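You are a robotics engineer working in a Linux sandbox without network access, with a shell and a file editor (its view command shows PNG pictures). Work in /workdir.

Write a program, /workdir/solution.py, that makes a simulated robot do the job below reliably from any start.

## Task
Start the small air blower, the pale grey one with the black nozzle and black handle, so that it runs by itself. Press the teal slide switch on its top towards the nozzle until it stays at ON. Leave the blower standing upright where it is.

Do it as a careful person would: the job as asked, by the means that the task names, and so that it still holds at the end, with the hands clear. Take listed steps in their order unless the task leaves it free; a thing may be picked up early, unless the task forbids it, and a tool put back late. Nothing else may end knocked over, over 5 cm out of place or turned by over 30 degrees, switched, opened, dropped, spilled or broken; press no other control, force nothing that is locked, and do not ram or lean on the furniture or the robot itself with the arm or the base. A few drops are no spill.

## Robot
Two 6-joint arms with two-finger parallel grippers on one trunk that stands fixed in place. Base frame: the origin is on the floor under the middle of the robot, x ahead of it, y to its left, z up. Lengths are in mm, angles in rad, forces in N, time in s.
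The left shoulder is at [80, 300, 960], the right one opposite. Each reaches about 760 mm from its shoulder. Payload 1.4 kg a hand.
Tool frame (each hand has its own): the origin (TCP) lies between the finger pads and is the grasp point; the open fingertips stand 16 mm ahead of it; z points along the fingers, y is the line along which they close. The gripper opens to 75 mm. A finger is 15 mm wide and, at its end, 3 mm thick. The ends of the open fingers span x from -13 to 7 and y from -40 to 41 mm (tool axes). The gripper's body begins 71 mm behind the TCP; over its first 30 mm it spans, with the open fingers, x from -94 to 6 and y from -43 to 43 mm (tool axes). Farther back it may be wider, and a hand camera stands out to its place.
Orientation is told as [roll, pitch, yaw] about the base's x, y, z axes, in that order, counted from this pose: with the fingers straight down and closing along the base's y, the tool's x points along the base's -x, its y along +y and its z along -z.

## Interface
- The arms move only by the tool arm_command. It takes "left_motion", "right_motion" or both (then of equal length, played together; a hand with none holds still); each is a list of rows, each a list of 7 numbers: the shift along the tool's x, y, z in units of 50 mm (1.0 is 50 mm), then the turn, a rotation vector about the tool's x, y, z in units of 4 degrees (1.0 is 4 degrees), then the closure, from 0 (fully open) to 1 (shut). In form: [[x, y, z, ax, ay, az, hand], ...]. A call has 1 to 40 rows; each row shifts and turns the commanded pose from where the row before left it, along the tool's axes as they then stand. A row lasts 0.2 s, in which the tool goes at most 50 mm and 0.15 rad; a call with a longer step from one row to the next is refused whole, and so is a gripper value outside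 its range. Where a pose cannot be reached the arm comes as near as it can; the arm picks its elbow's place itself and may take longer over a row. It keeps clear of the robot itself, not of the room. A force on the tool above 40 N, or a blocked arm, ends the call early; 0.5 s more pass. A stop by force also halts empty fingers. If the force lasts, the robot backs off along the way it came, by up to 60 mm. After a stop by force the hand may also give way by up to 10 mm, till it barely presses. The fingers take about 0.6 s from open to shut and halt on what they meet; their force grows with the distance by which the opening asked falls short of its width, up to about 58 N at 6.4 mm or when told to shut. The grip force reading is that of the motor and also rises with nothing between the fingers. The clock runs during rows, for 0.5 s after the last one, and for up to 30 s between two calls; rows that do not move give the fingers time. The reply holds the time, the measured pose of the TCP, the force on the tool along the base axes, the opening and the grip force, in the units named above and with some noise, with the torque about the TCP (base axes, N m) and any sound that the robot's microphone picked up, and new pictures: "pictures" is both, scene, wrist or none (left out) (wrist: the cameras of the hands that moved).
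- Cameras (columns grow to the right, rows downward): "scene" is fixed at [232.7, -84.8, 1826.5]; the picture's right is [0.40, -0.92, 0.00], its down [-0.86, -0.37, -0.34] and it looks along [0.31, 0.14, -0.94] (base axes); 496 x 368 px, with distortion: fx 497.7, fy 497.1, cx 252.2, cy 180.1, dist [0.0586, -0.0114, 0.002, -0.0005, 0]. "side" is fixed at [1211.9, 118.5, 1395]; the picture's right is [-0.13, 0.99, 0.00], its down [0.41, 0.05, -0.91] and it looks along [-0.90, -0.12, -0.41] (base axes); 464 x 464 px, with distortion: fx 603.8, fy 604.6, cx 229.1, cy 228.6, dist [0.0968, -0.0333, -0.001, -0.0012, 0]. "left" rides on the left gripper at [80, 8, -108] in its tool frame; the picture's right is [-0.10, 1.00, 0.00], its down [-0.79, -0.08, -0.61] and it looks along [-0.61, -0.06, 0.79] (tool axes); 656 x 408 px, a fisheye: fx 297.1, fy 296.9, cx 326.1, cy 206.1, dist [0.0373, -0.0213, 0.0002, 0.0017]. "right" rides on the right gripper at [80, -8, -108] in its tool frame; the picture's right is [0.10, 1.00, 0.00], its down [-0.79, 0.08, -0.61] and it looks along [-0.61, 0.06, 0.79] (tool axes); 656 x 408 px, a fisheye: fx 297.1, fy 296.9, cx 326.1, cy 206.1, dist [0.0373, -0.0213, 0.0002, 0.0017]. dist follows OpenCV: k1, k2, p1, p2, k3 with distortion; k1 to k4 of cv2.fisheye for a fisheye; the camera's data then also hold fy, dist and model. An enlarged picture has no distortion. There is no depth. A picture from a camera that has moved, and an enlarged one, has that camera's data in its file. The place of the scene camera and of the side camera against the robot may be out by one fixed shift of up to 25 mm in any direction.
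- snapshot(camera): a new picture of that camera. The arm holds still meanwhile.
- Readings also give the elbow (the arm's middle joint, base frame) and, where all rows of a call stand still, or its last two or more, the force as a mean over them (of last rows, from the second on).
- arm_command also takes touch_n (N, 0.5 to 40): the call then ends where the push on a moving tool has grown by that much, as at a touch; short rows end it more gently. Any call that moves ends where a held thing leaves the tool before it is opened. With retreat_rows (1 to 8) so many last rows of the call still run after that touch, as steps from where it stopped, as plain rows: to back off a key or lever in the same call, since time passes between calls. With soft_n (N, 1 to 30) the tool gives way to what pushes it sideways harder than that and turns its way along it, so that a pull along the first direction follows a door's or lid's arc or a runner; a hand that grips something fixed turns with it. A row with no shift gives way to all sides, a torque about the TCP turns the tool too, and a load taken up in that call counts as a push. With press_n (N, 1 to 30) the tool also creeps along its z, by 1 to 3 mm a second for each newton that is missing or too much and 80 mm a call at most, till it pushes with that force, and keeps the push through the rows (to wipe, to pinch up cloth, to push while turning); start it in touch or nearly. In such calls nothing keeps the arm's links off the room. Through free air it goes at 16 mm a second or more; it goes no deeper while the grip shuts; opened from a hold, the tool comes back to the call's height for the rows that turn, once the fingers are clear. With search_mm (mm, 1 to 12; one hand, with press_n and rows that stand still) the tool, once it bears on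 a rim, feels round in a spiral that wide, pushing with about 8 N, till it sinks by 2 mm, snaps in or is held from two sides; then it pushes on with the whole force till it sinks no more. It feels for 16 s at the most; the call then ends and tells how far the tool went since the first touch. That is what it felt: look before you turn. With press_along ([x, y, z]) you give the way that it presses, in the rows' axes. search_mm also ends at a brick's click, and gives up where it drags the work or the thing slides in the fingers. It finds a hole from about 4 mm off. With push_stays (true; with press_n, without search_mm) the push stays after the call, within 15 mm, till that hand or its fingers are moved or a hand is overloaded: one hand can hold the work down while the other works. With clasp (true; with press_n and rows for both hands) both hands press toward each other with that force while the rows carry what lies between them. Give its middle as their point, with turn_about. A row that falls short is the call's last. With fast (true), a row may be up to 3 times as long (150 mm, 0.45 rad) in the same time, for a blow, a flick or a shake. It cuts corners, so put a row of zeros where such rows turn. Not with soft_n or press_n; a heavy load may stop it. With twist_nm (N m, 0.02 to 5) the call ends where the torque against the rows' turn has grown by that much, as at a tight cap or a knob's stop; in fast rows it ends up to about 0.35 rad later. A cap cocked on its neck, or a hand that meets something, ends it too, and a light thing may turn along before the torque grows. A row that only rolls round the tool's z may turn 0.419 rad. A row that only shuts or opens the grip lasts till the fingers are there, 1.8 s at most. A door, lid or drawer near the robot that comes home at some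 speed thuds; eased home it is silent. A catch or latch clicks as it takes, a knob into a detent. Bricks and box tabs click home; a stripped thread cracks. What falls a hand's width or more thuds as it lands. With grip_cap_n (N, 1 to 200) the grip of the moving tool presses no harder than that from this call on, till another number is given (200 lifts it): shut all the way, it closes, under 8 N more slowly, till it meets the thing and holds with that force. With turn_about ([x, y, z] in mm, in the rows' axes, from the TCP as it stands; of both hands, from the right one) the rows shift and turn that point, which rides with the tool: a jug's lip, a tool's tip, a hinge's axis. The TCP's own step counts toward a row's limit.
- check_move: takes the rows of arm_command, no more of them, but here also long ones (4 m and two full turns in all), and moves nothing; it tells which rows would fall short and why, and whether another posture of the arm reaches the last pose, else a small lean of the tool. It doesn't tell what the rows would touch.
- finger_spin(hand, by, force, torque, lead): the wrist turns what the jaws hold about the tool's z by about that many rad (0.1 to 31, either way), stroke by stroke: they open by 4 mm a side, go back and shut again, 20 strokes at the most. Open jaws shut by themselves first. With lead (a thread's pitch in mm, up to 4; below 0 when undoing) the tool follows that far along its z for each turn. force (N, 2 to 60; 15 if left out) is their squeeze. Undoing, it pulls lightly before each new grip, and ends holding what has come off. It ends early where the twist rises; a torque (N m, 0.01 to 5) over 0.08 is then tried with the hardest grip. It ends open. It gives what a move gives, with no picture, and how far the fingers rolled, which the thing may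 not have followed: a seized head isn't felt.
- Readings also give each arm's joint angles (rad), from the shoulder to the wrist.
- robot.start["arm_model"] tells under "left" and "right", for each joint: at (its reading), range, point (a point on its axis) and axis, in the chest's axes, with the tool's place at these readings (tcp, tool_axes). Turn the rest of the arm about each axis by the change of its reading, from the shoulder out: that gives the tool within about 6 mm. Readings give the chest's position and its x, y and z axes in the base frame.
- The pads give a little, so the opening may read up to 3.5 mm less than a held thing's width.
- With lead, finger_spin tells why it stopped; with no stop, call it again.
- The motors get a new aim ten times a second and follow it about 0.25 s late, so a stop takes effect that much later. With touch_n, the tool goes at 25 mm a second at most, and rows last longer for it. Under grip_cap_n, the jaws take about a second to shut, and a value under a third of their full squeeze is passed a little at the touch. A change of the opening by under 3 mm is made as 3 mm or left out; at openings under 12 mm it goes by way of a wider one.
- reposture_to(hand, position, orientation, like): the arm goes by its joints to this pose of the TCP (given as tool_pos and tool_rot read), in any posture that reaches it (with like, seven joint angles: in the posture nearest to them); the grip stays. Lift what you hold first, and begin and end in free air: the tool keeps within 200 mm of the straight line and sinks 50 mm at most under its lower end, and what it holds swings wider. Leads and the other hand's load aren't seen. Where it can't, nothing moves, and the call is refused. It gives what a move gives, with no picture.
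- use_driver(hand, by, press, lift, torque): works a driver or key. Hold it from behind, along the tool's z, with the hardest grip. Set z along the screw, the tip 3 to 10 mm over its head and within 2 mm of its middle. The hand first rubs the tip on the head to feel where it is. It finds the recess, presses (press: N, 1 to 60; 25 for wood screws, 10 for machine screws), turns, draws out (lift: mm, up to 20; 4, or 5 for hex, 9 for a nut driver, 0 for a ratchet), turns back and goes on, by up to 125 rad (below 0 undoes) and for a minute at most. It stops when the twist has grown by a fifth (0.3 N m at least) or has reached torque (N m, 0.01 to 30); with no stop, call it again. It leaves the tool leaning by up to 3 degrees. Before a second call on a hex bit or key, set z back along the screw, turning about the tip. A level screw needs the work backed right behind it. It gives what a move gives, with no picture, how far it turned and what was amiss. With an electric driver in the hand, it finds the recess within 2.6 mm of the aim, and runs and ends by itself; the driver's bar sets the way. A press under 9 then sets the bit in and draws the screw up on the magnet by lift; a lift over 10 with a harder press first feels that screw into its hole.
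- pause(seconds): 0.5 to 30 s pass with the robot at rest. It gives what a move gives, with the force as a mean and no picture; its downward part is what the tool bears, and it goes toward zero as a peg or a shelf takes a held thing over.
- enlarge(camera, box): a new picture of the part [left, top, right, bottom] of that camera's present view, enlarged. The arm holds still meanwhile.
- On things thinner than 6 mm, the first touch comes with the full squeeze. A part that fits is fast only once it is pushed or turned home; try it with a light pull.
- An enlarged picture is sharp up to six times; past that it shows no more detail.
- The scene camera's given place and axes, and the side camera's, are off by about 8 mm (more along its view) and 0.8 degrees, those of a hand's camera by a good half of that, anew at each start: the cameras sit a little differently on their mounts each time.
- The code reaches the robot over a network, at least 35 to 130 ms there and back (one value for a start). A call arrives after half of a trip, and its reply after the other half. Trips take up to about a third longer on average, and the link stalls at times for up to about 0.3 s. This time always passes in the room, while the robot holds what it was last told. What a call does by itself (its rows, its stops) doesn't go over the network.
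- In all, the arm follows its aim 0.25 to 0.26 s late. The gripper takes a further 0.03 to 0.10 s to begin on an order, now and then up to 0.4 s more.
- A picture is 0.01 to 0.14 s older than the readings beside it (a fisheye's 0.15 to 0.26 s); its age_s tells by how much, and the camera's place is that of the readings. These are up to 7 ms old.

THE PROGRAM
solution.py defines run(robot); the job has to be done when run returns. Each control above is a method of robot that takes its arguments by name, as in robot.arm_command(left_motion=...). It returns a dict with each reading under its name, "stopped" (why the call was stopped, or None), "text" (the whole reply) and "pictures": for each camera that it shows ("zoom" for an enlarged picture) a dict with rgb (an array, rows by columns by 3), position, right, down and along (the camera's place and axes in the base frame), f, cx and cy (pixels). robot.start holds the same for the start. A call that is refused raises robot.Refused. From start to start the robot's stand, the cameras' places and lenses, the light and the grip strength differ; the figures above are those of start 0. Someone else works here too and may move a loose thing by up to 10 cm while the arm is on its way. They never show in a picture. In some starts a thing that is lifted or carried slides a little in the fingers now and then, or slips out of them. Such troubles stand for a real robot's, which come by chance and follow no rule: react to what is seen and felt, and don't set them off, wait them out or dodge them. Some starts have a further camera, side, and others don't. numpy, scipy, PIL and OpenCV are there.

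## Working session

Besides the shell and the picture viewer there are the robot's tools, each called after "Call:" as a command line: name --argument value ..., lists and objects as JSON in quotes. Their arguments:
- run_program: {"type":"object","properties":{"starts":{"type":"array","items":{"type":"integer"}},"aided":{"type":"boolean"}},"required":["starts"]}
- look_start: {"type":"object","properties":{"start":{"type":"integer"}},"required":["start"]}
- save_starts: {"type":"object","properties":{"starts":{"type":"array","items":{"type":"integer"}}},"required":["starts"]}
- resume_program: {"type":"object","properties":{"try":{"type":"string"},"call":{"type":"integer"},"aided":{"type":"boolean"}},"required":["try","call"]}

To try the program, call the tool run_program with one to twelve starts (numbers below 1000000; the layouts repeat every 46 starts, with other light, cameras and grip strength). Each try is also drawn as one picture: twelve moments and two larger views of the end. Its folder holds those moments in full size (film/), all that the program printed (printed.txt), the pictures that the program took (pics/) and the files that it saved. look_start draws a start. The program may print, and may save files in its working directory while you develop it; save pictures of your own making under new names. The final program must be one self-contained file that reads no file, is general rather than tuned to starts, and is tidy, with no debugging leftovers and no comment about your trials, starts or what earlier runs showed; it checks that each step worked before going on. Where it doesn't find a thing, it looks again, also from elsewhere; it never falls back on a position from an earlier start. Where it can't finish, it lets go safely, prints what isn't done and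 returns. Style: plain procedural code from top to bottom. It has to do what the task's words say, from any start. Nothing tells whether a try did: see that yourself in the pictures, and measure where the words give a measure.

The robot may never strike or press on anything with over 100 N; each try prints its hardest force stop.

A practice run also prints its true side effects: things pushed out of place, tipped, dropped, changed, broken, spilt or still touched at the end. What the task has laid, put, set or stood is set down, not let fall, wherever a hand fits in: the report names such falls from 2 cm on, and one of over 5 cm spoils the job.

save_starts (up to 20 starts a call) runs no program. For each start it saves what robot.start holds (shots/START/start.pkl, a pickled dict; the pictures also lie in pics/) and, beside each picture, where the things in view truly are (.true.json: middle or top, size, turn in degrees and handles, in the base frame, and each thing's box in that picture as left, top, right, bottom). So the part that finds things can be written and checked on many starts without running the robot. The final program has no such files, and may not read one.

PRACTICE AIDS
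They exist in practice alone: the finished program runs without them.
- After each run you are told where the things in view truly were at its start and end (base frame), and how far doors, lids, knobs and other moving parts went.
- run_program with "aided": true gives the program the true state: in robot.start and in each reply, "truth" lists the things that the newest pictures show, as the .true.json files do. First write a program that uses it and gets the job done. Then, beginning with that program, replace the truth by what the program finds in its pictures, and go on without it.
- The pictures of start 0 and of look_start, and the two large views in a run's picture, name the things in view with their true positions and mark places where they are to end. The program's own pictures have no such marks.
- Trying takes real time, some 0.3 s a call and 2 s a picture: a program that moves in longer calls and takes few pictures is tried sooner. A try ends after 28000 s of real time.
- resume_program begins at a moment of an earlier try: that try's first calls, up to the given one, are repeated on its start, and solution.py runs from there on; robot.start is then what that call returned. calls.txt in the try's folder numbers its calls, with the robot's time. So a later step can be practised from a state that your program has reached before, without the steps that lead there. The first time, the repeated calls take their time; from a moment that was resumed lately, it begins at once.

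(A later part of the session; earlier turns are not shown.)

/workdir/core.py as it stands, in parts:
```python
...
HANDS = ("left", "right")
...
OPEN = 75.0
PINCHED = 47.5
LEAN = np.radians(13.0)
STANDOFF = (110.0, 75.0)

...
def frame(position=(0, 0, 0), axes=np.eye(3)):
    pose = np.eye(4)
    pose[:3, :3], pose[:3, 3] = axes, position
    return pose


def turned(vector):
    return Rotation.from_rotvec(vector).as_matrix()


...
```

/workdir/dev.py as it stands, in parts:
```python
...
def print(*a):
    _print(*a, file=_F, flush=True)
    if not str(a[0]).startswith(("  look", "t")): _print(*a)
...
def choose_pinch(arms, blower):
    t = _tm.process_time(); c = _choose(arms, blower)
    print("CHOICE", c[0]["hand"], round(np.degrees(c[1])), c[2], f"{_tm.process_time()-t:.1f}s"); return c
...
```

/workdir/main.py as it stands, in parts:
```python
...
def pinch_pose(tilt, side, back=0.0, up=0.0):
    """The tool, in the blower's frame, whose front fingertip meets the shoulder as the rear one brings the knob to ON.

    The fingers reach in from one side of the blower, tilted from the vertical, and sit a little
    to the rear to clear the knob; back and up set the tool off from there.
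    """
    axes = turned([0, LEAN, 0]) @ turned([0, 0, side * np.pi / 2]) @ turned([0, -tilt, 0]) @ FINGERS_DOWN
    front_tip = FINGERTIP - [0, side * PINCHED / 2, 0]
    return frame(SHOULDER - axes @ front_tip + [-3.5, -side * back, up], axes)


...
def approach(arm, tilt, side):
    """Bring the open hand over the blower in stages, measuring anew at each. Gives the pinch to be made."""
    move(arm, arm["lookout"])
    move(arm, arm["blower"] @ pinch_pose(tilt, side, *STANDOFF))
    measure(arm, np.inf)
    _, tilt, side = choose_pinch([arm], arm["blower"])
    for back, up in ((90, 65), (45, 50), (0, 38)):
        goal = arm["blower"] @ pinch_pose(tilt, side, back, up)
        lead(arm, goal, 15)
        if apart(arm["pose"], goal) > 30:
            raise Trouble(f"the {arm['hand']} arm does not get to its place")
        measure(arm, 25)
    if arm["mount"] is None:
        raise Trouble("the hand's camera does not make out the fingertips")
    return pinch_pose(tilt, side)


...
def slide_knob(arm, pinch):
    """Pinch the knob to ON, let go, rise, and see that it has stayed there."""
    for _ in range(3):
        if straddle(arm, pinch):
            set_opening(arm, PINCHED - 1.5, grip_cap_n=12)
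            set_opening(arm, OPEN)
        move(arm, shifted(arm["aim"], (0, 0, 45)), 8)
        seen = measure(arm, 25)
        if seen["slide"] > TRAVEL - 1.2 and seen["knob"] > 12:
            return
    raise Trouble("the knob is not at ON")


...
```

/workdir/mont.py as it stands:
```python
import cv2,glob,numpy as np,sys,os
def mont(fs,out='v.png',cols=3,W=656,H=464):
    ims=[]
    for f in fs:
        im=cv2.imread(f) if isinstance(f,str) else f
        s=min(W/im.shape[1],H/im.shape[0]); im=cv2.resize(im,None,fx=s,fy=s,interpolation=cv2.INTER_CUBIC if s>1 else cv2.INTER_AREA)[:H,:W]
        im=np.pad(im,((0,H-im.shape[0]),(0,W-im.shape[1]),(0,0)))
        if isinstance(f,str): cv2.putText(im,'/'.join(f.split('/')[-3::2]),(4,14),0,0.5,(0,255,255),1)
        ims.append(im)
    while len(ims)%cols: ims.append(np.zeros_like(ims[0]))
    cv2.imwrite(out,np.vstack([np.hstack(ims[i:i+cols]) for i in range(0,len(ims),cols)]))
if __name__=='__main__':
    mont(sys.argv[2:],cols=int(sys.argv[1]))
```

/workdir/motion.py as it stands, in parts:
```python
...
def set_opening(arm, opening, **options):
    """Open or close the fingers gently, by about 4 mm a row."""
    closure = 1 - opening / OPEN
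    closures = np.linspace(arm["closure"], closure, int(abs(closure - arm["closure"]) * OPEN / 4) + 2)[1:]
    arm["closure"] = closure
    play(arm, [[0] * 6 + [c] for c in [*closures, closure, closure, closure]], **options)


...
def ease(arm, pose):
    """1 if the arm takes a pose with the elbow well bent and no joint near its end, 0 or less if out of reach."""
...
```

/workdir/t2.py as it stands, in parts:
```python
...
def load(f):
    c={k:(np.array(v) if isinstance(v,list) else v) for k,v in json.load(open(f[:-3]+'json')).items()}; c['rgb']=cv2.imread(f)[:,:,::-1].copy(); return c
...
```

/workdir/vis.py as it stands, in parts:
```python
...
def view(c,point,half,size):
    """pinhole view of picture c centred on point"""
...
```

```bash
cd /workdir && ls runs | tail -20 && cat runs/010_start1/dev.txt | cut -c1-260 | tail -70; cat showlog.py
```

```text
008_start1
008_start2
008_start4
008_start8
009_start0
009_start1
009_start10
009_start11
009_start12
009_start2
009_start3
009_start4
009_start5
009_start6
009_start7
009_start9
010_start0
010_start1
010_start2
010_start3
  look#5 knob0 [619.8  62.2 922.5] rot [  0.9  -0.2 -90.2] slide 0.1 match 0.93 knob 31 tips [-21.4   0.8 190.3  51.8   1.7 173.1] 0.2s
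t21.8 l [609.9  34.  944.9] lag [-0.2 -1.8  9.3] F [-0.2, -0.7, 1.5] op 75.2 0.1 q [ 616  721 1475 -236 2222   10] [([620.0, 62.0, 918.0], 0.0), ([620.0, 27.0, 837.0], 0)] 
  look#6 knob0 [619.1  62.3 923.3] rot [  1.4  -0.1 -89.7] slide 0.4 match 0.94 knob 39 tips [-22.6   2.  178.   50.7   1.3 161.3] 0.2s
t23.4 l [608.8  34.5 937.5] lag [ 0.2 -1.6  9.2] F [-0.4, -0.4, 2.0] op 75.2 0.0 q [ 616  728 1496 -267 2224   10] [([620.0, 62.0, 918.0], 0.0), ([620.0, 27.0, 837.0], 0)] 
  look#7 knob0 [619.   61.9 923.3] rot [  1.9  -0.  -89.9] slide 0.3 match 0.95 knob 38 tips [-23.5   0.9 170.6  49.8   0.3 154.1] 0.3s
t24.9 l [608.4  34.1 932.6] lag [ 0.2 -1.5  8.7] F [1.0, 0.4, 1.7] op 75.2 0.2 q [ 620  738 1497 -276 2232    9] [([620.0, 62.0, 918.0], 0.0), ([620.0, 27.0, 837.0], 0)] 
  look#8 knob0 [618.   60.2 923.4] rot [  2.1   0.  -90. ] slide 0.3 match 0.95 knob 39 tips [-24.9   1.1 165.8  48.4   1.1 148.9] 0.2s
t26.4 l [607.9  33.3 930.4] lag [ 0.8 -0.5  9. ] F [-0.4, 0.3, 2.2] op 75.2 0.1 q [ 621  742 1501 -284 2234    9] [([620.0, 62.0, 918.0], 0.0), ([620.0, 27.0, 837.0], 0)] 
  look#9 knob0 [617.8  59.2 923.4] rot [  1.8  -0.1 -90.1] slide 0.3 match 0.94 knob 36 tips [-25.    0.7 163.6  48.2   0.9 146.6] 0.2s
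t27.8 l [607.4  32.1 927. ] lag [1.  0.3 8.2] F [0.2, -0.5, 2.1] op 75.2 0.0 q [ 623  749 1501 -288 2238    9] [([620.0, 62.0, 918.0], 0.0), ([620.0, 27.0, 837.0], 0)] 
  look#10 knob0 [617.9  58.6 923.4] rot [  1.6  -0.  -90.4] slide 0.2 match 0.96 knob 37 tips [-24.4  -0.1 160.3  48.8   0.4 143.2] 0.2s
STRADDLE [-24.3  -0.1 160.3  48.7   0.4 143.2] [-11.    0.  157.2  35.3   0.3 146.3]
t30.0 l [607.7  32.3 926.8] lag [1.3 0.5 8. ] F [0.9, 0.0, 2.0] op 63.2 0.5 q [ 623  749 1506 -298 2238    9] [([620.0, 62.0, 918.0], 0.3), ([620.0, 27.0, 837.0], 0)] 
t31.9 l [607.2  32.6 925.7] lag [0.8 0.8 6.9] F [-2.6, 2.2, 1.2] op 56.0 0.1 q [ 625  750 1506 -297 2241    9] [([620.0, 56.0, 918.0], 5.8), ([620.0, 27.0, 837.0], 0)] 
t34.1 l [607.7  31.5 927.5] lag [0. 0. 0.] F [-0.1, -0.5, -0.6] op 45.6 0.1 q [ 625  750 1506 -305 2241   12] [([620.0, 51.0, 918.0], 12.0), ([620.0, 28.0, 837.0], 0)] ['stopped in row 6 (left hand): the held thing left the tool; the commanded pose is now the 
Backing off: the left arm stopped: stopped in row 6 (left hand): the held thing left the tool; the commanded pose is now the measured one.
t37.0 l [607.6  31.3 927.5] lag [-0.1 -0.2  0. ] F [0.0, 0.0, 0.3] op 74.4 0.1 q [ 627  750 1506 -305 2241   12] [([620.0, 52.0, 918.0], 12.0), ([620.0, 29.0, 837.0], 0)] 
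t38.7 l [607.7  32.4 983.3] lag [  0.    0.9 -14.2] F [0.1, -0.1, -3.0] op 74.4 0.0 q [ 625  675 1386  -89 2239   12] [([620.0, 52.0, 918.0], 12.0), ([620.0, 29.0, 837.0], 0)] 
t42.3 l [ 396.3  297.3 1025.3] lag [-1.6 -1.  -0.8] F [-1.7, -0.7, -2.8] op 74.4 0.0 q [ -56   72 1574 1159 1276 -698] [([620.0, 52.0, 918.0], 12.0), ([620.0, 29.0, 837.0], 0)] 
t44.8 l [394.8 298.5 887.1] lag [-3.1  0.2  1. ] F [-3.8, 0.7, 0.1] op 74.4 0.0 q [   2  454 1639 1047 1560  -14] [([620.0, 52.0, 918.0], 12.0), ([620.0, 29.0, 837.0], 0)] 
  look#11 knob0 [632.4  67.1 934.5] rot [  0.    0.1 -90. ] slide 12.6 match 0.96 knob 40 tips  0.3s
CHOICE right 80 1 1.4s
t49.2 r [ 397.7 -302.4 1019.3] lag [ 0.5  0.  -4.9] F [-1.1, 1.1, -2.6] op 75.2 0.1 q [ -72   84 1585 1150 1269 -717] [([620.0, 52.0, 918.0], 12.0), ([620.0, 29.0, 837.0], 0)] 
t53.0 r [ 509.5   36.  1011.5] lag [-0.8 -3.5  0.2] F [-2.9, -3.7, 0.3] op 75.2 0.1 q [ 826  429 1780 -387 2335  401] [([620.0, 52.0, 918.0], 12.0), ([620.0, 29.0, 837.0], 0)] 
  look#12 NONE
  look#13 NONE
Backing off: the hand's camera does not show the blower.
t56.6 r [ 511.8   39.  1070.6] lag [  1.5  -0.5 -10.7] F [-0.1, -2.4, -3.5] op 75.2 0.2 q [ 827  382 1595 -143 2339  401] [([620.0, 52.0, 918.0], 12.0), ([620.0, 29.0, 837.0], 0)] 
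t60.4 r [ 395.2 -303.8 1024.4] lag [-2.  -1.4  0.2] F [-5.7, 2.0, -3.8] op 75.2 0.0 q [ -77   61 1593 1148 1267 -723] [([620.0, 52.0, 918.0], 12.0), ([620.0, 29.0, 837.0], 0)] 
t63.0 r [ 394.5 -303.   885.4] lag [-2.7 -0.6  1.2] F [-3.7, -1.7, -0.7] op 75.2 0.1 q [  -7  454 1646 1040 1573  -12] [([620.0, 52.0, 918.0], 12.0), ([620.0, 29.0, 837.0], 0)] 
  look#14 knob0 [632.4  67.1 934.4] rot [  0.    0.1 -90. ] slide 12.7 match 0.96 knob 39 tips  0.4s
CHOICE left 70 1 1.4s
t67.5 l [ 397.7  297.2 1020.5] lag [-0.2 -1.1 -5.6] F [1.7, -0.7, -0.7] op 74.4 0.1 q [ -54   82 1583 1148 1276 -703] [([620.0, 52.0, 918.0], 12.0), ([620.0, 29.0, 837.0], 0)] 
t70.6 l [ 509.6   41.  1012.3] lag [-2.4  1.9 -0.7] F [-3.7, 3.9, -1.6] op 74.4 0.0 q [ 738  342 1730  -16 2327   96] [([620.0, 52.0, 918.0], 12.0), ([620.0, 29.0, 837.0], 0)] 
  look#15 knob0 [620.4  62.8 923. ] rot [  0.5  -0.4 -90. ] slide 11.9 match 0.80 knob 33 tips [ -28.3  -99.4  246.8   43.9 -100.2  228.8] 0.1s
CHOICE left 70 1 0.6s
t72.6 l [521.4  31.9 999.3] lag [-0.5 -1.4  7.6] F [0.0, 0.6, 2.5] op 74.4 0.1 q [ 737  400 1731 -117 2330   96] [([620.0, 52.0, 918.0], 12.0), ([620.0, 29.0, 837.0], 0)] 
  look#16 knob0 [619.   64.1 923.5] rot [  1.2  -0.2 -89.4] slide 12.2 match 0.82 knob 27 tips [-18.9 -85.5 233.4  53.8 -86.3 217.7] 0.2s
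t74.4 l [559.9  37.4 970.1] lag [-3.4  0.2  1.5] F [-5.0, 3.7, -0.9] op 74.4 0.0 q [ 677  545 1634 -166 2297   66] [([620.0, 52.0, 918.0], 12.0), ([620.0, 29.0, 837.0], 0)] 
  look#17 knob0 [620.   64.5 924.4] rot [  1.7  -0.4 -90.3] slide 12.3 match 0.79 knob 34 tips [-23.2 -49.2 203.5  49.2 -47.6 186.3] 1.0s
t77.0 l [609.   36.4 968.5] lag [-2.7 -0.3  4. ] F [-5.2, 2.5, -0.2] op 74.4 0.0 q [ 611  679 1447 -166 2217   14] [([620.0, 52.0, 918.0], 12.0), ([620.0, 29.0, 837.0], 0)] 
  look#18 knob0 [628.9  61.6 921.2] rot [ -2.8  -0.9 -92.5] slide 10.3 match 0.83 knob 16 tips [-24.2 -12.  203.1  48.1  -8.  186.2] 0.6s
t80.0 l [618.6  34.2 951.8] lag [-2.1 -0.8  4.8] F [-3.7, 1.1, 1.2] op 74.4 0.1 q [ 592  717 1442 -202 2149   -3] [([620.0, 52.0, 918.0], 12.0), ([620.0, 29.0, 837.0], 0)] 
  look#19 knob0 [620.5  63.9 923.1] rot [ -0.8  -0.3 -89.4] slide 12.3 match 0.93 knob 33 tips [-20.   10.2 184.6  52.5   6.1 168.7] 0.2s
t82.3 l [613.9  37.1 944.9] lag [1.6 0.2 7.1] F [1.4, -0.4, 2.6] op 74.4 0.1 q [ 606  726 1471 -244 2213    2] [([620.0, 52.0, 918.0], 12.0), ([620.0, 29.0, 837.0], 0)] 
  look#20 knob0 [617.7  61.  923.3] rot [  1.1  -0.1 -90. ] slide 12.4 match 0.94 knob 37 tips [-26.6   7.2 177.9  46.    7.1 161.4] 0.1s
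t84.0 l [607.   33.3 938. ] lag [1.8 0.3 2.4] F [1.4, -1.4, 0.7] op 74.4 0.1 q [ 621  724 1496 -258 2227    3] [([620.0, 52.0, 918.0], 12.0), ([620.0, 29.0, 837.0], 0)] 
  look#21 knob0 [617.3  61.  923.7] rot [  1.9  -0.1 -90. ] slide 12.4 match 0.95 knob 38 tips [-22.7   0.9 171.   49.6   0.2 153.7] 0.1s
t85.4 l [606.2  32.7 937.7] lag [ 1.3 -0.2  6.4] F [-0.7, 0.5, 0.7] op 74.4 0.1 q [ 625  726 1499 -265 2236   14] [([620.0, 52.0, 918.0], 12.0), ([620.0, 29.0, 837.0], 0)] 
  look#22 knob0 [616.9  61.  923.6] rot [  2.4  -0.  -90.1] slide 12.3 match 0.95 knob 38 tips [-22.3   0.2 170.5  50.3   0.3 154. ] 0.2s
t86.8 l [606.6  32.3 935.4] lag [ 1.8 -1.   8.4] F [0.4, -0.1, 2.1] op 74.4 0.1 q [ 625  730 1503 -279 2236   14] [([620.0, 52.0, 918.0], 12.0), ([620.0, 29.0, 837.0], 0)] 
  look#23 knob0 [616.9  61.  923.3] rot [  2.4  -0.1 -90. ] slide 12.3 match 0.95 knob 37 tips [-21.9   0.5 168.4  50.7   0.6 152.1] 0.2s
t88.2 l [605.7  33.3 932.1] lag [ 1.3 -0.8  8.6] F [0.3, 0.5, 1.9] op 74.4 0.1 q [ 625  733 1515 -295 2238    9] [([620.0, 52.0, 918.0], 12.0), ([620.0, 29.0, 837.0], 0)] 
  look#24 knob0 [616.9  61.1 923.5] rot [  2.3   0.  -90. ] slide 12.2 match 0.96 knob 38 tips [-22.8  -0.4 165.1  49.7  -0.5 148.5] 0.2s
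t89.7 l [605.9  33.1 928.5] lag [ 1.  -0.9  7.5] F [-0.6, 0.7, 2.1] op 74.4 0.1 q [ 625  740 1515 -300 2238    9] [([620.0, 52.0, 918.0], 12.0), ([620.0, 29.0, 837.0], 0)] 
  look#25 knob0 [617.5  61.  923. ] rot [  1.6   0.1 -90.3] slide 12.3 match 0.95 knob 35 tips [-22.7  -1.  162.1  49.8  -0.6 145.5] 0.1s
t91.0 l [606.7  33.  927.1] lag [ 0.9 -1.1  8.3] F [0.7, 0.2, 2.2] op 74.4 0.1 q [ 623  745 1517 -307 2238    9] [([620.0, 52.0, 918.0], 12.0), ([620.0, 29.0, 837.0], 0)] 
  look#26 knob0 [617.9  61.4 923.5] rot [  1.2   0.  -90.4] slide 12.2 match 0.95 knob 37 tips [-22.2  -0.8 160.2  50.3  -0.  143.5] 0.2s
STRADDLE [-22.5  -0.8 160.2  50.6  -0.  143.5] [ -9.1  -0.7 157.2  37.2  -0.2 146.5]
t93.0 l [606.8  33.2 926.8] lag [ 1.  -0.9  8. ] F [-2.3, 1.9, 0.9] op 64.4 0.0 q [ 623  745 1517 -307 2236    9] [([620.0, 52.0, 918.0], 12.0), ([620.0, 29.0, 837.0], 0)] 
t94.8 l [606.6  33.  926.7] lag [ 0.8 -1.1  7.9] F [-1.8, 1.0, 1.9] op 55.6 0.1 q [ 623  745 1517 -307 2236    9] [([620.0, 52.0, 918.0], 12.0), ([620.0, 29.0, 837.0], 0)] 
t96.5 l [606.9  32.9 926.8] lag [ 1.1 -1.2  8. ] F [0.9, 0.4, 1.8] op 46.8 0.5 q [ 623  745 1517 -309 2234    9] [([620.0, 52.0, 918.0], 12.0), ([620.0, 30.0, 837.0], 0)] 
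t99.3 l [606.8  32.5 925.9] lag [ 1.  -1.6  7.1] F [-2.5, 1.4, 0.6] op 74.8 0.2 q [ 625  747 1517 -307 2236    9] [([620.0, 53.0, 918.0], 12.0), ([620.0, 30.0, 837.0], 0)] 
t101.2 l [605.   34.7 950.2] lag [ -0.8   0.6 -13.6] F [-0.2, -0.1, -2.9] op 74.8 0.0 q [ 623  707 1456 -173 2236    9] [([620.0, 53.0, 918.0], 12.0), ([620.0, 30.0, 837.0], 0)] 
  look#27 knob0 [617.9  63.5 924.4] rot [  1.9  -0.1 -90.3] slide 12.4 match 0.91 knob 34 tips [-21.9  -1.7 183.   50.6  -1.8 164.5] 0.2s
t103.2 l [ 606.3   34.2 1019.7] lag [  0.5   0.1 -14.1] F [0.7, 0.1, -1.7] op 74.8 0.1 q [ 621  646 1274   72 2234    7] [([620.0, 53.0, 918.0], 12.0), ([620.0, 30.0, 837.0], 0)] 
t106.8 l [ 396.1  296.1 1026.4] lag [-1.8 -2.2  0.3] F [-3.6, -0.5, -2.2] op 74.8 0.0 q [ -51   65 1580 1154 1278 -696] [([620.0, 53.0, 918.0], 12.0), ([620.0, 30.0, 837.0], 0)] 
t109.3 l [394.4 299.2 887.4] lag [-3.5  0.9  1.3] F [-3.7, 0.4, -0.4] op 74.8 0.1 q [   0  450 1642 1044 1564  -12] [([620.0, 53.0, 918.0], 12.0), ([620.0, 30.0, 837.0], 0)] 
  look#28 knob0 [632.7  68.1 934.1] rot [  0.    0.1 -90.3] slide 12.6 match 0.95 knob 39 tips  0.3s
Done: the blower stands upright with its switch at ON.
import sys,pickle,cv2,numpy as np
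from core import *
from mont import mont
def draw(l,seen='log',half=115,size=340,k=1.5,centre=MIDDLE):
    r=l['seen'] if seen=='log' else seen
    pose=r['pose'] if r else l['guess']; cam=l['camera']
    pt=place(pose,centre) if pose is not None else cam[:3,3]+cam[:3,:3]@to_ray(l['picture'],np.array(l['picture']['rgb'].shape[1::-1])/2)*1000
    v=view_of(l['picture'],cam,pt,half,size,l['in_front'])
    uv=to_pixels(l['picture'],v['rays']@(cam[:3,:3].T@v['pose'][:3,:3]).T).astype(np.float32)
    im=cv2.remap(l['picture']['rgb'],uv[...,0],uv[...,1],cv2.INTER_CUBIC)[:,:,::-1]
    im=((im/255)**0.7*255).astype(np.uint8); im[~v['clear'],0]=np.minimum(255,im[~v['clear'],0].astype(int)+50)
    im=cv2.resize(im,None,fx=k,fy=k,interpolation=cv2.INTER_CUBIC)
    if pose is not None:
        px,n,d,c=outline(v,blower_shape(r['slide'] if r else l['slide']),pose)
        for p,cc in list(zip(px,c))[::2]: im[int((p[1]+.5)*k),int((p[0]+.5)*k)]={DARK:(0,255,255),PALE:(255,0,0),TEAL:(0,0,255)}[int(cc)]
    return im
if __name__=='__main__':
    L=pickle.load(open(sys.argv[1]+'/log.pkl','rb')); ids=[int(a) for a in sys.argv[2:]] or range(len(L)); ims=[]
    for i in ids:
        im=draw(L[i]); r=L[i]['seen']; cv2.putText(im,f"{i} "+(f"m{r['match']:.2f} s{r['slide']:.1f}" if r else 'NONE'),(4,16),0,0.6,(0,255,0),2); ims.append(im)
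    mont(ims,cols=4,W=510,H=510)
```

```bash
cd /workdir && python showlog.py runs/010_start1 12 15 17 18 && python - <<'E'
import pickle,cv2,numpy as np
L=pickle.load(open('runs/010_start1/log.pkl','rb'))
ims=[L[i]['picture']['rgb'][:,:,::-1] for i in (12,15,17,18)]
cv2.imwrite('v1.png',np.vstack([np.hstack(ims[:2]),np.hstack(ims[2:])]))
E
```

```text
(no output)
```

View /workdir/v1.png

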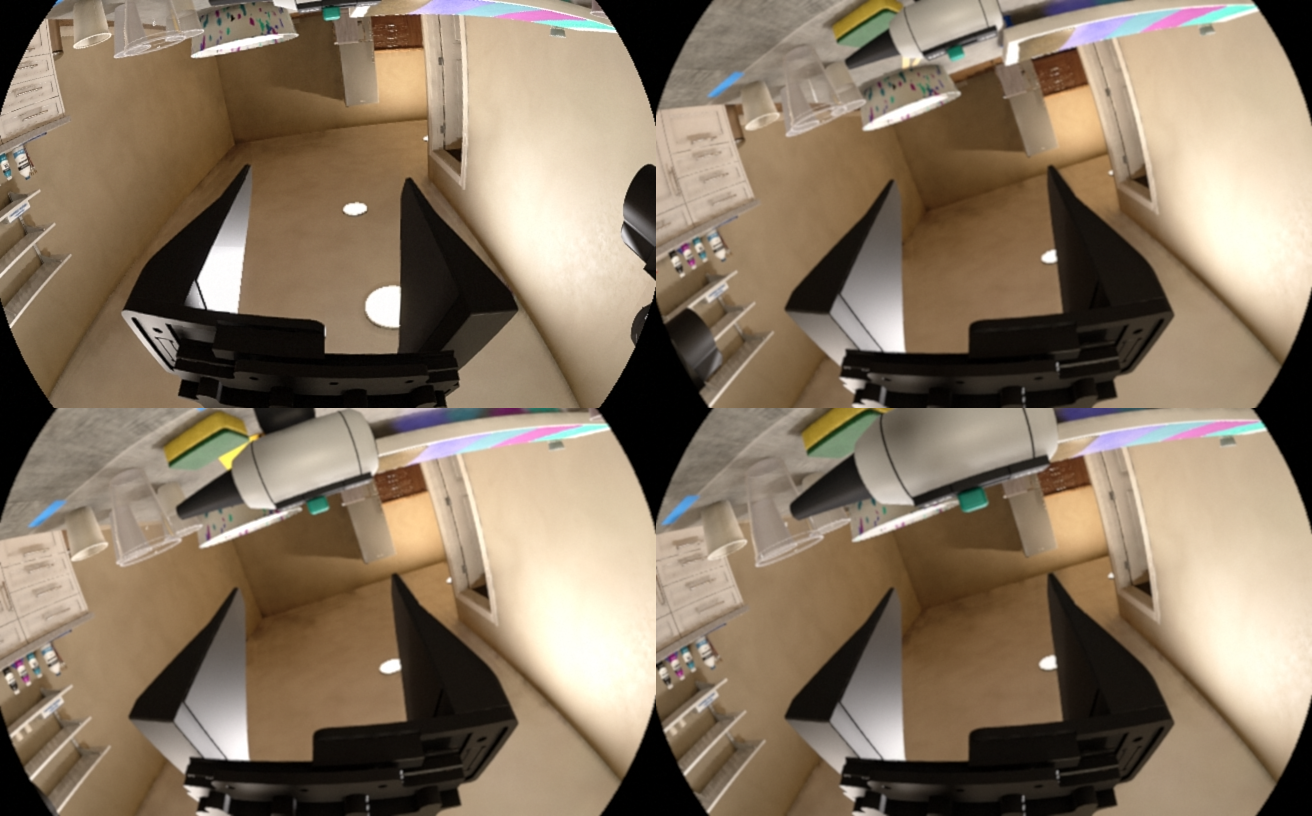

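View /workdir/v.png

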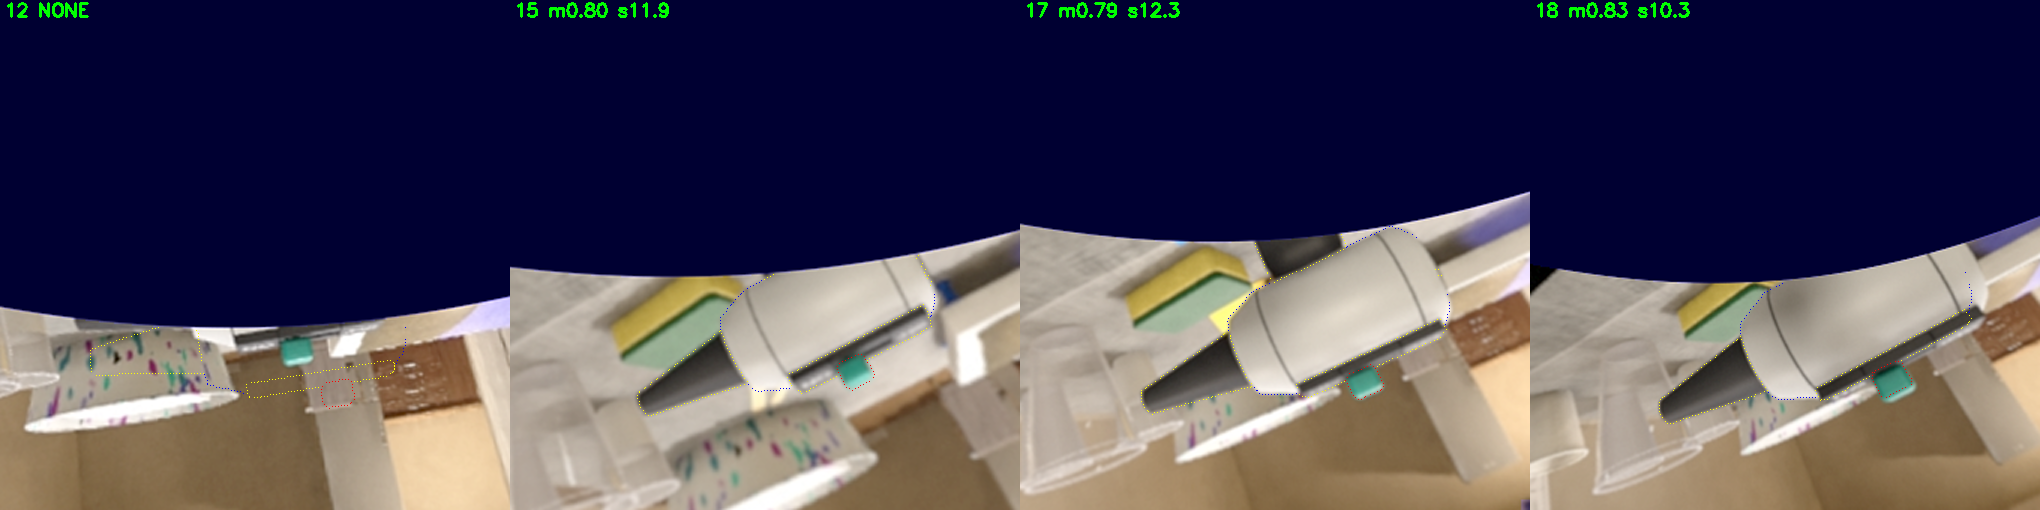

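```bash
cd /workdir && python - <<'E'
import re
s=open('main.py').read()
s=s.replace('''    The fingers reach in from one side of the blower, tilted from the vertical, and sit a little
    to the rear to clear the knob; back and up set the tool off from there.
    """
    axes =''','''    The fingers reach in from one side of the blower, tilted from the vertical, and sit a little
    to the rear to clear the knob. back and up set the tool off from there; a level hand is pitched
    down as it goes back, which keeps the blower in its camera's view.
    """
    tilt -= max(tilt - VIEWING_TILT, 0) * back / STANDOFF[0]
    axes =''')
s=s.replace("((90, 65), (45, 50), (0, 38))","((85, 60), (45, 45), (0, 30))")
s=s.replace('''            set_opening(arm, PINCHED - 1.5, grip_cap_n=12)
            set_opening(arm, OPEN)
''','''            try:
                set_opening(arm, PINCHED - 1.5, grip_cap_n=12)
            except Trouble as trouble:
                print(f"The pinch ended early: {trouble}.")
            set_opening(arm, OPEN)
''')
open('main.py','w').write(s)
s=open('core.py').read()
s=s.replace("STANDOFF = (110.0, 75.0)","VIEWING_TILT = np.radians(50.0)\nSTANDOFF = (110.0, 75.0)")
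open('core.py','w').write(s)
E
cat core.py motion.py main.py dev.py > solution.py && python -c "import ast;ast.parse(open('solution.py').read())" && python - <<'E'
import pickle,numpy as np
exec(open('/workdir/core.py').read()+open('/workdir/motion.py').read()+open('/workdir/main.py').read())
class R: pass
r=R(); r.start=pickle.load(open('/workdir/shots/0/start.pkl','rb'))
arms=[dict(robot=r,hand=h,tries=0) for h in HANDS]
for x in (420,470,520,570,620,650,680,700,720):
    row=[]
    for y in (-100,-50,0,50,100,150):
        b=frame((x,y,760),turned([0,0,-np.pi/2]))
        try:
            a,t,s=choose_pinch(arms,b); row.append(f"{a['hand'][0]}{np.degrees(t):.0f}/{s:+d} {ease(a,b@pinch_pose(t,s)):.2f}")
        except Trouble: row.append('   ----    ')
    print(x,' | '.join(row))
print(r.start['arm_model']['left'])
E
```

```text
420 r50/+1 1.00 | r50/+1 1.00 | r50/+1 1.00 | l50/+1 1.00 | r50/+1 1.00 | l50/+1 1.00
470 r50/+1 1.00 | r50/+1 1.00 | r50/+1 1.00 | r50/+1 1.00 | l50/+1 1.00 | l50/+1 1.00
520 r50/+1 1.00 | r50/+1 1.00 | r50/+1 1.00 | l50/+1 1.00 | l50/+1 1.00 | l50/+1 1.00
570 r50/+1 1.00 | r50/+1 1.00 | r50/+1 1.00 | r60/+1 1.00 | l50/+1 1.00 | l50/+1 1.00
620 r50/+1 1.00 | r60/+1 1.00 | r60/+1 1.00 | r70/+1 1.00 | l60/+1 1.00 | l60/+1 1.00
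650 r60/+1 1.00 | r60/+1 1.00 | r70/+1 1.00 | r70/+1 0.89 | l70/+1 1.00 | l60/+1 1.00
680 r70/+1 1.00 | r70/+1 1.00 | r70/+1 0.91 | r70/+1 0.73 | l70/+1 0.97 | l70/+1 1.00
700 r70/+1 1.00 | r70/+1 0.94 | r70/+1 0.80 | r70/+1 0.58 | l70/+1 0.86 | l70/+1 0.98
720 r70/+1 0.93 | r70/+1 0.82 | r80/+1 0.82 | r80/+1 0.61 | l70/+1 0.74 | l70/+1 0.87
{'at': [0.00489, 0.46443, 0.0, 1.62525, 1.05034, 1.58214, -0.00419], 'range': [[-2.58309, 3.01942], [-1.53589, 2.05949], [0.0, 0.0], [0.03491, 3.05433], [-1.53589, 1.53589], [0.03491, 3.10669], [-2.05949, 2.05949]], 'point': [[60.0, 300.0, -40.9], [80.0, 299.9, 0.0], [80.0, 299.9, 0.0], [198.3, 299.3, 236.0], [440.8, 298.1, 166.6], [480.4, 297.9, 92.7], [440.9, 298.5, 57.3]], 'axis': [[0.0, 0.0, -1.0], [0.005, 1.0, 0.0], [0.0, 0.0, 0.0], [0.005, 1.0, 0.0], [0.005, 1.0, 0.0], [1.0, -0.005, 0.0014], [-0.0015, -0.0113, 0.9999]], 'slides': [False, False, False, False, False, False, False], 'tcp': [397.1, 300.4, -73.7], 'tool_axes': [[-1.0, 0.0091, -0.0014], [0.0091, 0.9999, 0.0113], [0.0015, 0.0113, -0.9999]]}
```

Call:
run_program --starts '[13,14,15,16,17,18,19,20,21,22,23,24]' --aided true

```text
start 13: the program ran to its end; ended at 39 s after 30 calls; force stops 0; side effects: none; picture: runs/011_start13/film.png
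truly, at the start (base frame, mm): blower switch middle [520.0, 12.0, 918.0], slid to 0.0 (shut 0.0, open 12.0); large clear cup middle [695.0, -240.0, 819.0], turned -90.0 degrees; paper cup middle [695.0, -355.0, 794.0], turned -90.0 degrees; air blower middle [520.0, -23.0, 837.0], turned -90.0 degrees; magenta paint cup middle [680.0, 496.0, 813.0], turned -90.0 degrees; paper cup middle [680.0, 496.0, 794.0], turned -90.0 degrees; sponge middle [695.0, -110.0, 776.0]; plastic cup middle [800.0, -350.0, 807.0], turned -90.0 degrees; teal paint cup middle [684.0, 595.0, 813.0], turned -90.0 degrees; paper cup middle [684.0, 596.0, 794.0], turned -90.0 degrees; white paint cup middle [830.0, -250.0, 807.0], turned -90.0 degrees
truly, at the end (base frame, mm): blower switch middle [520.0, 2.0, 918.0], slid to 12.0 (shut 0.0, open 12.0); large clear cup middle [695.0, -240.0, 819.0], turned -90.0 degrees; paper cup middle [695.0, -355.0, 794.0], turned -90.0 degrees; air blower middle [520.0, -21.0, 837.0], turned -90.0 degrees; magenta paint cup middle [680.0, 496.0, 813.0], turned -90.0 degrees; paper cup middle [680.0, 496.0, 794.0], turned -90.0 degrees; sponge middle [695.0, -110.0, 776.0]; plastic cup middle [800.0, -350.0, 807.0], turned -90.0 degrees; teal paint cup middle [684.0, 595.0, 813.0], turned -90.0 degrees; paper cup middle [684.0, 596.0, 794.0], turned -90.0 degrees; white paint cup middle [830.0, -250.0, 807.0], turned -90.0 degrees
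truly, parts that move: blower switch slides from 0 (shut) to 12 (open) mm: 0 at the start, 0 to 12 on the way, 12 at the end
CHOICE right 50 1 0.9s
CHOICE right 50 1 0.4s
STRADDLE True [-23.6  -0.3 158.2  49.4  -0.1 141.2]
Done: the blower stands upright with its switch at ON.

start 14: the program ran to its end; ended at 38 s after 32 calls; force stops 0; side effects: none; picture: runs/011_start14/film.png
truly, at the start (base frame, mm): blower switch middle [570.0, 12.0, 918.0], slid to 0.0 (shut 0.0, open 12.0); air blower middle [570.0, -23.0, 837.0], turned -90.0 degrees; large clear cup middle [745.0, -240.0, 819.0], turned -90.0 degrees; paper cup middle [745.0, -355.0, 794.0], turned -90.0 degrees; magenta paint cup middle [730.0, 496.0, 813.0], turned -90.0 degrees; paper cup middle [730.0, 496.0, 794.0], turned -90.0 degrees; sponge middle [745.0, -110.0, 776.0]
truly, at the end (base frame, mm): blower switch middle [570.0, 2.0, 918.0], slid to 12.0 (shut 0.0, open 12.0); air blower middle [570.0, -21.0, 837.0], turned -90.0 degrees; large clear cup middle [745.0, -240.0, 819.0], turned -90.0 degrees; paper cup middle [745.0, -355.0, 794.0], turned -90.0 degrees; magenta paint cup middle [730.0, 496.0, 813.0], turned -90.0 degrees; paper cup middle [730.0, 496.0, 794.0], turned -90.0 degrees; sponge middle [745.0, -110.0, 776.0]
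truly, parts that move: blower switch slides from 0 (shut) to 12 (open) mm: 0 at the start, 0 to 12 on the way, 12 at the end
CHOICE right 50 1 1.0s
CHOICE right 50 1 0.5s
STRADDLE True [-22.4   0.1 158.4  50.6   0.2 141.2]
Done: the blower stands upright with its switch at ON.

start 15: the program ran to its end; ended at 41 s after 34 calls; force stops 0; side effects: none; picture: runs/011_start15/film.png
truly, at the start (base frame, mm): blower switch middle [620.0, 12.0, 918.0], slid to 0.0 (shut 0.0, open 12.0); air blower middle [620.0, -23.0, 837.0], turned -90.0 degrees; large clear cup middle [795.0, -240.0, 819.0], turned -90.0 degrees; paper cup middle [795.0, -355.0, 794.0], turned -90.0 degrees; magenta paint cup middle [780.0, 496.0, 813.0], turned -90.0 degrees; paper cup middle [780.0, 496.0, 794.0], turned -90.0 degrees
truly, at the end (base frame, mm): blower switch middle [620.0, 2.0, 918.0], slid to 12.0 (shut 0.0, open 12.0); air blower middle [620.0, -21.0, 837.0], turned -90.0 degrees; large clear cup middle [795.0, -240.0, 819.0], turned -90.0 degrees; paper cup middle [795.0, -355.0, 794.0], turned -90.0 degrees; magenta paint cup middle [780.0, 496.0, 813.0], turned -90.0 degrees; paper cup middle [780.0, 496.0, 794.0], turned -90.0 degrees
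truly, parts that move: blower switch slides from 0 (shut) to 12 (open) mm: 0 at the start, 0 to 12 on the way, 12 at the end
CHOICE right 70 1 1.1s
CHOICE right 60 1 0.5s
STRADDLE True [-25.2  -0.8 158.   47.8  -0.4 140.9]
Done: the blower stands upright with its switch at ON.

start 16: the program ran to its end; ended at 38 s after 28 calls; force stops 0; side effects: none; picture: runs/011_start16/film.png
truly, at the start (base frame, mm): blower switch middle [620.0, 62.0, 918.0], slid to 0.0 (shut 0.0, open 12.0); air blower middle [620.0, 27.0, 837.0], turned -90.0 degrees; paper cup middle [795.0, -305.0, 794.0], turned -90.0 degrees; large clear cup middle [795.0, -190.0, 819.0], turned -90.0 degrees
truly, at the end (base frame, mm): blower switch middle [620.0, 51.0, 918.0], slid to 12.0 (shut 0.0, open 12.0); air blower middle [620.0, 28.0, 837.0], turned -90.0 degrees; paper cup middle [795.0, -305.0, 794.0], turned -90.0 degrees; large clear cup middle [795.0, -190.0, 819.0], turned -90.0 degrees
truly, parts that move: blower switch slides from 0 (shut) to 12 (open) mm: 0 at the start, 0 to 12 on the way, 12 at the end
CHOICE left 60 1 1.0s
CHOICE left 70 1 0.9s
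STRADDLE True [-25.   -1.  158.1  48.   -0.1 140.9]
Done: the blower stands upright with its switch at ON.

start 17: the program ran to its end; ended at 39 s after 32 calls; force stops 0; side effects: none; picture: runs/011_start17/film.png
truly, at the start (base frame, mm): blower switch middle [570.0, 62.0, 918.0], slid to 0.0 (shut 0.0, open 12.0); air blower middle [570.0, 27.0, 837.0], turned -90.0 degrees; paper cup middle [745.0, -305.0, 794.0], turned -90.0 degrees; large clear cup middle [745.0, -190.0, 819.0], turned -90.0 degrees; magenta paint cup middle [730.0, 546.0, 813.0], turned -90.0 degrees; paper cup middle [730.0, 546.0, 794.0], turned -90.0 degrees; sponge middle [745.0, -60.0, 776.0]
truly, at the end (base frame, mm): blower switch middle [570.0, 50.0, 918.0], slid to 12.0 (shut 0.0, open 12.0); air blower middle [570.0, 27.0, 837.0], turned -90.0 degrees; paper cup middle [745.0, -305.0, 794.0], turned -90.0 degrees; large clear cup middle [745.0, -190.0, 819.0], turned -90.0 degrees; toothpick middle [779.0, 191.0, 761.0], turned -94.0 degrees; magenta paint cup middle [730.0, 546.0, 813.0], turned -90.0 degrees; paper cup middle [730.0, 546.0, 794.0], turned -90.0 degrees; sponge middle [745.0, -60.0, 776.0]
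truly, parts that move: blower switch slides from 0 (shut) to 12 (open) mm: 0 at the start, 0 to 12 on the way, 12 at the end
CHOICE left 60 1 1.0s
CHOICE left 60 1 0.4s
STRADDLE True [-22.8  -1.3 157.5  50.2  -1.3 140.7]
Done: the blower stands upright with its switch at ON.

start 18: the program ran to its end; ended at 45 s after 34 calls; force stops 0; side effects: none; picture: runs/011_start18/film.png
truly, at the start (base frame, mm): blower switch middle [520.0, 12.0, 918.0], slid to 0.0 (shut 0.0, open 12.0); large clear cup middle [695.0, -240.0, 819.0], turned -90.0 degrees; paper cup middle [695.0, -355.0, 794.0], turned -90.0 degrees; air blower middle [520.0, -23.0, 837.0], turned -90.0 degrees; magenta paint cup middle [680.0, 496.0, 813.0], turned -90.0 degrees; paper cup middle [680.0, 496.0, 794.0], turned -90.0 degrees; sponge middle [695.0, -110.0, 776.0]; plastic cup middle [800.0, -350.0, 807.0], turned -90.0 degrees; teal paint cup middle [684.0, 595.0, 813.0], turned -90.0 degrees; paper cup middle [684.0, 596.0, 794.0], turned -90.0 degrees; white paint cup middle [830.0, -250.0, 807.0], turned -90.0 degrees
truly, at the end (base frame, mm): blower switch middle [520.0, 3.0, 918.0], slid to 12.0 (shut 0.0, open 12.0); large clear cup middle [695.0, -240.0, 819.0], turned -90.0 degrees; paper cup middle [695.0, -355.0, 794.0], turned -90.0 degrees; air blower middle [520.0, -20.0, 837.0], turned -90.0 degrees; magenta paint cup middle [680.0, 496.0, 813.0], turned -90.0 degrees; paper cup middle [680.0, 496.0, 794.0], turned -90.0 degrees; sponge middle [695.0, -110.0, 776.0]; teal paint cup middle [684.0, 595.0, 813.0], turned -90.0 degrees; plastic cup middle [800.0, -350.0, 807.0], turned -90.0 degrees; paper cup middle [684.0, 596.0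, 794.0], turned -90.0 degrees; white paint cup middle [830.0, -250.0, 807.0], turned -90.0 degrees
truly, parts that move: blower switch slides from 0 (shut) to 12 (open) mm: 0 at the start, 0 to 12 on the way, 12 at the end
CHOICE right 50 1 1.8s
CHOICE right 50 1 0.8s
STRADDLE True [-23.5   0.  157.8  49.6   0.1 140.9]
Done: the blower stands upright with its switch at ON.

start 19: the program ran to its end; ended at 43 s after 32 calls; force stops 0; side effects: none; picture: runs/011_start19/film.png
truly, at the start (base frame, mm): blower switch middle [570.0, 12.0, 918.0], slid to 0.0 (shut 0.0, open 12.0); air blower middle [570.0, -23.0, 837.0], turned -90.0 degrees; large clear cup middle [745.0, -240.0, 819.0], turned -90.0 degrees; paper cup middle [745.0, -355.0, 794.0], turned -90.0 degrees; magenta paint cup middle [730.0, 496.0, 813.0], turned -90.0 degrees; paper cup middle [730.0, 496.0, 794.0], turned -90.0 degrees; sponge middle [745.0, -110.0, 776.0]
truly, at the end (base frame, mm): blower switch middle [570.0, 1.0, 918.0], slid to 12.0 (shut 0.0, open 12.0); air blower middle [570.0, -22.0, 837.0], turned -90.0 degrees; large clear cup middle [745.0, -240.0, 819.0], turned -90.0 degrees; paper cup middle [745.0, -355.0, 794.0], turned -90.0 degrees; magenta paint cup middle [730.0, 496.0, 813.0], turned -90.0 degrees; paper cup middle [730.0, 496.0, 794.0], turned -90.0 degrees; sponge middle [745.0, -110.0, 776.0]; toothpick middle [779.0, 141.0, 761.0], turned -94.0 degrees
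truly, parts that move: blower switch slides from 0 (shut) to 12 (open) mm: 0 at the start, 0 to 12 on the way, 12 at the end
CHOICE right 50 1 2.1s
CHOICE right 50 1 0.7s
STRADDLE True [-23.7   1.1 158.7  49.3   1.1 141.5]
Done: the blower stands upright with its switch at ON.

start 20: the program ran to its end; ended at 47 s after 36 calls; force stops 0; side effects: none; picture: runs/011_start20/film.png
truly, at the start (base frame, mm): blower switch middle [620.0, 12.0, 918.0], slid to 0.0 (shut 0.0, open 12.0); air blower middle [620.0, -23.0, 837.0], turned -90.0 degrees; large clear cup middle [795.0, -240.0, 819.0], turned -90.0 degrees; paper cup middle [795.0, -355.0, 794.0], turned -90.0 degrees; magenta paint cup middle [780.0, 496.0, 813.0], turned -90.0 degrees; paper cup middle [780.0, 496.0, 794.0], turned -90.0 degrees
truly, at the end (base frame, mm): blower switch middle [620.0, 0.0, 918.0], slid to 12.0 (shut 0.0, open 12.0); air blower middle [620.0, -23.0, 837.0], turned -90.0 degrees; large clear cup middle [795.0, -240.0, 819.0], turned -90.0 degrees; paper cup middle [795.0, -355.0, 794.0], turned -90.0 degrees; magenta paint cup middle [780.0, 496.0, 813.0], turned -90.0 degrees; paper cup middle [780.0, 496.0, 794.0], turned -90.0 degrees
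truly, parts that move: blower switch slides from 0 (shut) to 12 (open) mm: 0 at the start, 0 to 12 on the way, 12 at the end
CHOICE right 70 1 1.9s
CHOICE right 60 1 0.8s
STRADDLE True [-20.9   1.1 156.4  52.2   0.7 139.6]
Done: the blower stands upright with its switch at ON.

start 21: the program ran to its end; ended at 52 s after 34 calls; force stops 0; side effects: none; picture: runs/011_start21/film.png
truly, at the start (base frame, mm): blower switch middle [620.0, 62.0, 918.0], slid to 0.0 (shut 0.0, open 12.0); air blower middle [620.0, 27.0, 837.0], turned -90.0 degrees; paper cup middle [795.0, -305.0, 794.0], turned -90.0 degrees; large clear cup middle [795.0, -190.0, 819.0], turned -90.0 degrees
truly, at the end (base frame, mm): blower switch middle [620.0, 51.0, 918.0], slid to 12.0 (shut 0.0, open 12.0); air blower middle [620.0, 28.0, 837.0], turned -90.0 degrees; paper cup middle [795.0, -305.0, 794.0], turned -90.0 degrees; large clear cup middle [795.0, -190.0, 819.0], turned -90.0 degrees
truly, parts that move: blower switch slides from 0 (shut) to 12 (open) mm: 0 at the start, 0 to 12 on the way, 12 at the end
CHOICE right 70 1 2.0s
CHOICE right 70 1 0.9s
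STRADDLE True [-24.2  -0.6 158.4  48.9  -0.  141.5]
Done: the blower stands upright with its switch at ON.

start 22: the program ran to its end; ended at 38 s after 28 calls; force stops 0; side effects: none; picture: runs/011_start22/film.png
truly, at the start (base frame, mm): blower switch middle [570.0, 62.0, 918.0], slid to 0.0 (shut 0.0, open 12.0); air blower middle [570.0, 27.0, 837.0], turned -90.0 degrees; paper cup middle [745.0, -305.0, 794.0], turned -90.0 degrees; large clear cup middle [745.0, -190.0, 819.0], turned -90.0 degrees; magenta paint cup middle [730.0, 546.0, 813.0], turned -90.0 degrees; paper cup middle [730.0, 546.0, 794.0], turned -90.0 degrees; sponge middle [745.0, -60.0, 776.0]
truly, at the end (base frame, mm): blower switch middle [570.0, 55.0, 918.0], slid to 12.0 (shut 0.0, open 12.0); air blower middle [570.0, 32.0, 837.0], turned -90.0 degrees; paper cup middle [745.0, -305.0, 794.0], turned -90.0 degrees; large clear cup middle [745.0, -190.0, 819.0], turned -90.0 degrees; toothpick middle [779.0, 191.0, 761.0], turned -94.0 degrees; magenta paint cup middle [730.0, 546.0, 813.0], turned -90.0 degrees; paper cup middle [730.0, 546.0, 794.0], turned -90.0 degrees; sponge middle [745.0, -60.0, 776.0]
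truly, parts that move: blower switch slides from 0 (shut) to 12 (open) mm: 0 at the start, 0 to 12 on the way, 12 at the end
CHOICE left 60 1 2.1s
CHOICE left 60 1 0.9s
STRADDLE True [-26.9   1.5 158.4  46.1   1.3 140.9]
The pinch ended early: the left arm stopped: stopped in row 9 (left hand): the held thing left the tool; the commanded pose is now the measured one.
Done: the blower stands upright with its switch at ON.

start 23: the program ran to its end; ended at 43 s after 32 calls; force stops 0; side effects: none; picture: runs/011_start23/film.png
truly, at the start (base frame, mm): blower switch middle [520.0, 12.0, 918.0], slid to 0.0 (shut 0.0, open 12.0); large clear cup middle [695.0, -240.0, 819.0], turned -90.0 degrees; paper cup middle [695.0, -355.0, 794.0], turned -90.0 degrees; air blower middle [520.0, -23.0, 837.0], turned -90.0 degrees; magenta paint cup middle [680.0, 496.0, 813.0], turned -90.0 degrees; paper cup middle [680.0, 496.0, 794.0], turned -90.0 degrees; sponge middle [695.0, -110.0, 776.0]; plastic cup middle [800.0, -350.0, 807.0], turned -90.0 degrees; teal paint cup middle [684.0, 595.0, 813.0], turned -90.0 degrees; paper cup middle [684.0, 596.0, 794.0], turned -90.0 degrees; white paint cup middle [830.0, -250.0, 807.0], turned -90.0 degrees
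truly, at the end (base frame, mm): blower switch middle [521.0, 1.0, 918.0], slid to 12.0 (shut 0.0, open 12.0); large clear cup middle [695.0, -240.0, 819.0], turned -90.0 degrees; paper cup middle [695.0, -355.0, 794.0], turned -90.0 degrees; air blower middle [521.0, -22.0, 837.0], turned -90.0 degrees; magenta paint cup middle [680.0, 496.0, 813.0], turned -90.0 degrees; paper cup middle [680.0, 496.0, 794.0], turned -90.0 degrees; sponge middle [695.0, -110.0, 776.0]; plastic cup middle [800.0, -350.0, 807.0], turned -90.0 degrees; teal paint cup middle [684.0, 595.0, 813.0], turned -90.0 degrees; paper cup middle [684.0, 596.0, 794.0], turned -90.0 degrees; white paint cup middle [830.0, -250.0, 807.0], turned -90.0 degrees
truly, parts that move: blower switch slides from 0 (shut) to 12 (open) mm: 0 at the start, 0 to 12 on the way, 12 at the end
CHOICE right 50 1 2.3s
CHOICE right 50 1 1.1s
STRADDLE True [-23.7   1.7 157.3  49.3   2.2 140. ]
Done: the blower stands upright with its switch at ON.

start 24: the program ran to its end; ended at 43 s after 32 calls; force stops 0; side effects: none; picture: runs/011_start24/film.png
truly, at the start (base frame, mm): blower switch middle [570.0, 12.0, 918.0], slid to 0.0 (shut 0.0, open 12.0); air blower middle [570.0, -23.0, 837.0], turned -90.0 degrees; large clear cup middle [745.0, -240.0, 819.0], turned -90.0 degrees; paper cup middle [745.0, -355.0, 794.0], turned -90.0 degrees; magenta paint cup middle [730.0, 496.0, 813.0], turned -90.0 degrees; paper cup middle [730.0, 496.0, 794.0], turned -90.0 degrees; sponge middle [745.0, -110.0, 776.0]
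truly, at the end (base frame, mm): blower switch middle [570.0, 2.0, 918.0], slid to 12.0 (shut 0.0, open 12.0); air blower middle [570.0, -21.0, 837.0], turned -90.0 degrees; large clear cup middle [745.0, -240.0, 819.0], turned -90.0 degrees; paper cup middle [745.0, -355.0, 794.0], turned -90.0 degrees; magenta paint cup middle [730.0, 496.0, 813.0], turned -90.0 degrees; paper cup middle [730.0, 496.0, 794.0], turned -90.0 degrees; sponge middle [745.0, -110.0, 776.0]
truly, parts that move: blower switch slides from 0 (shut) to 12 (open) mm: 0 at the start, 0 to 12 on the way, 12 at the end
CHOICE right 50 1 2.0s
CHOICE right 50 1 0.8s
STRADDLE True [-21.6  -0.9 158.3  51.4  -0.4 141.2]
Done: the blower stands upright with its switch at ON.
```

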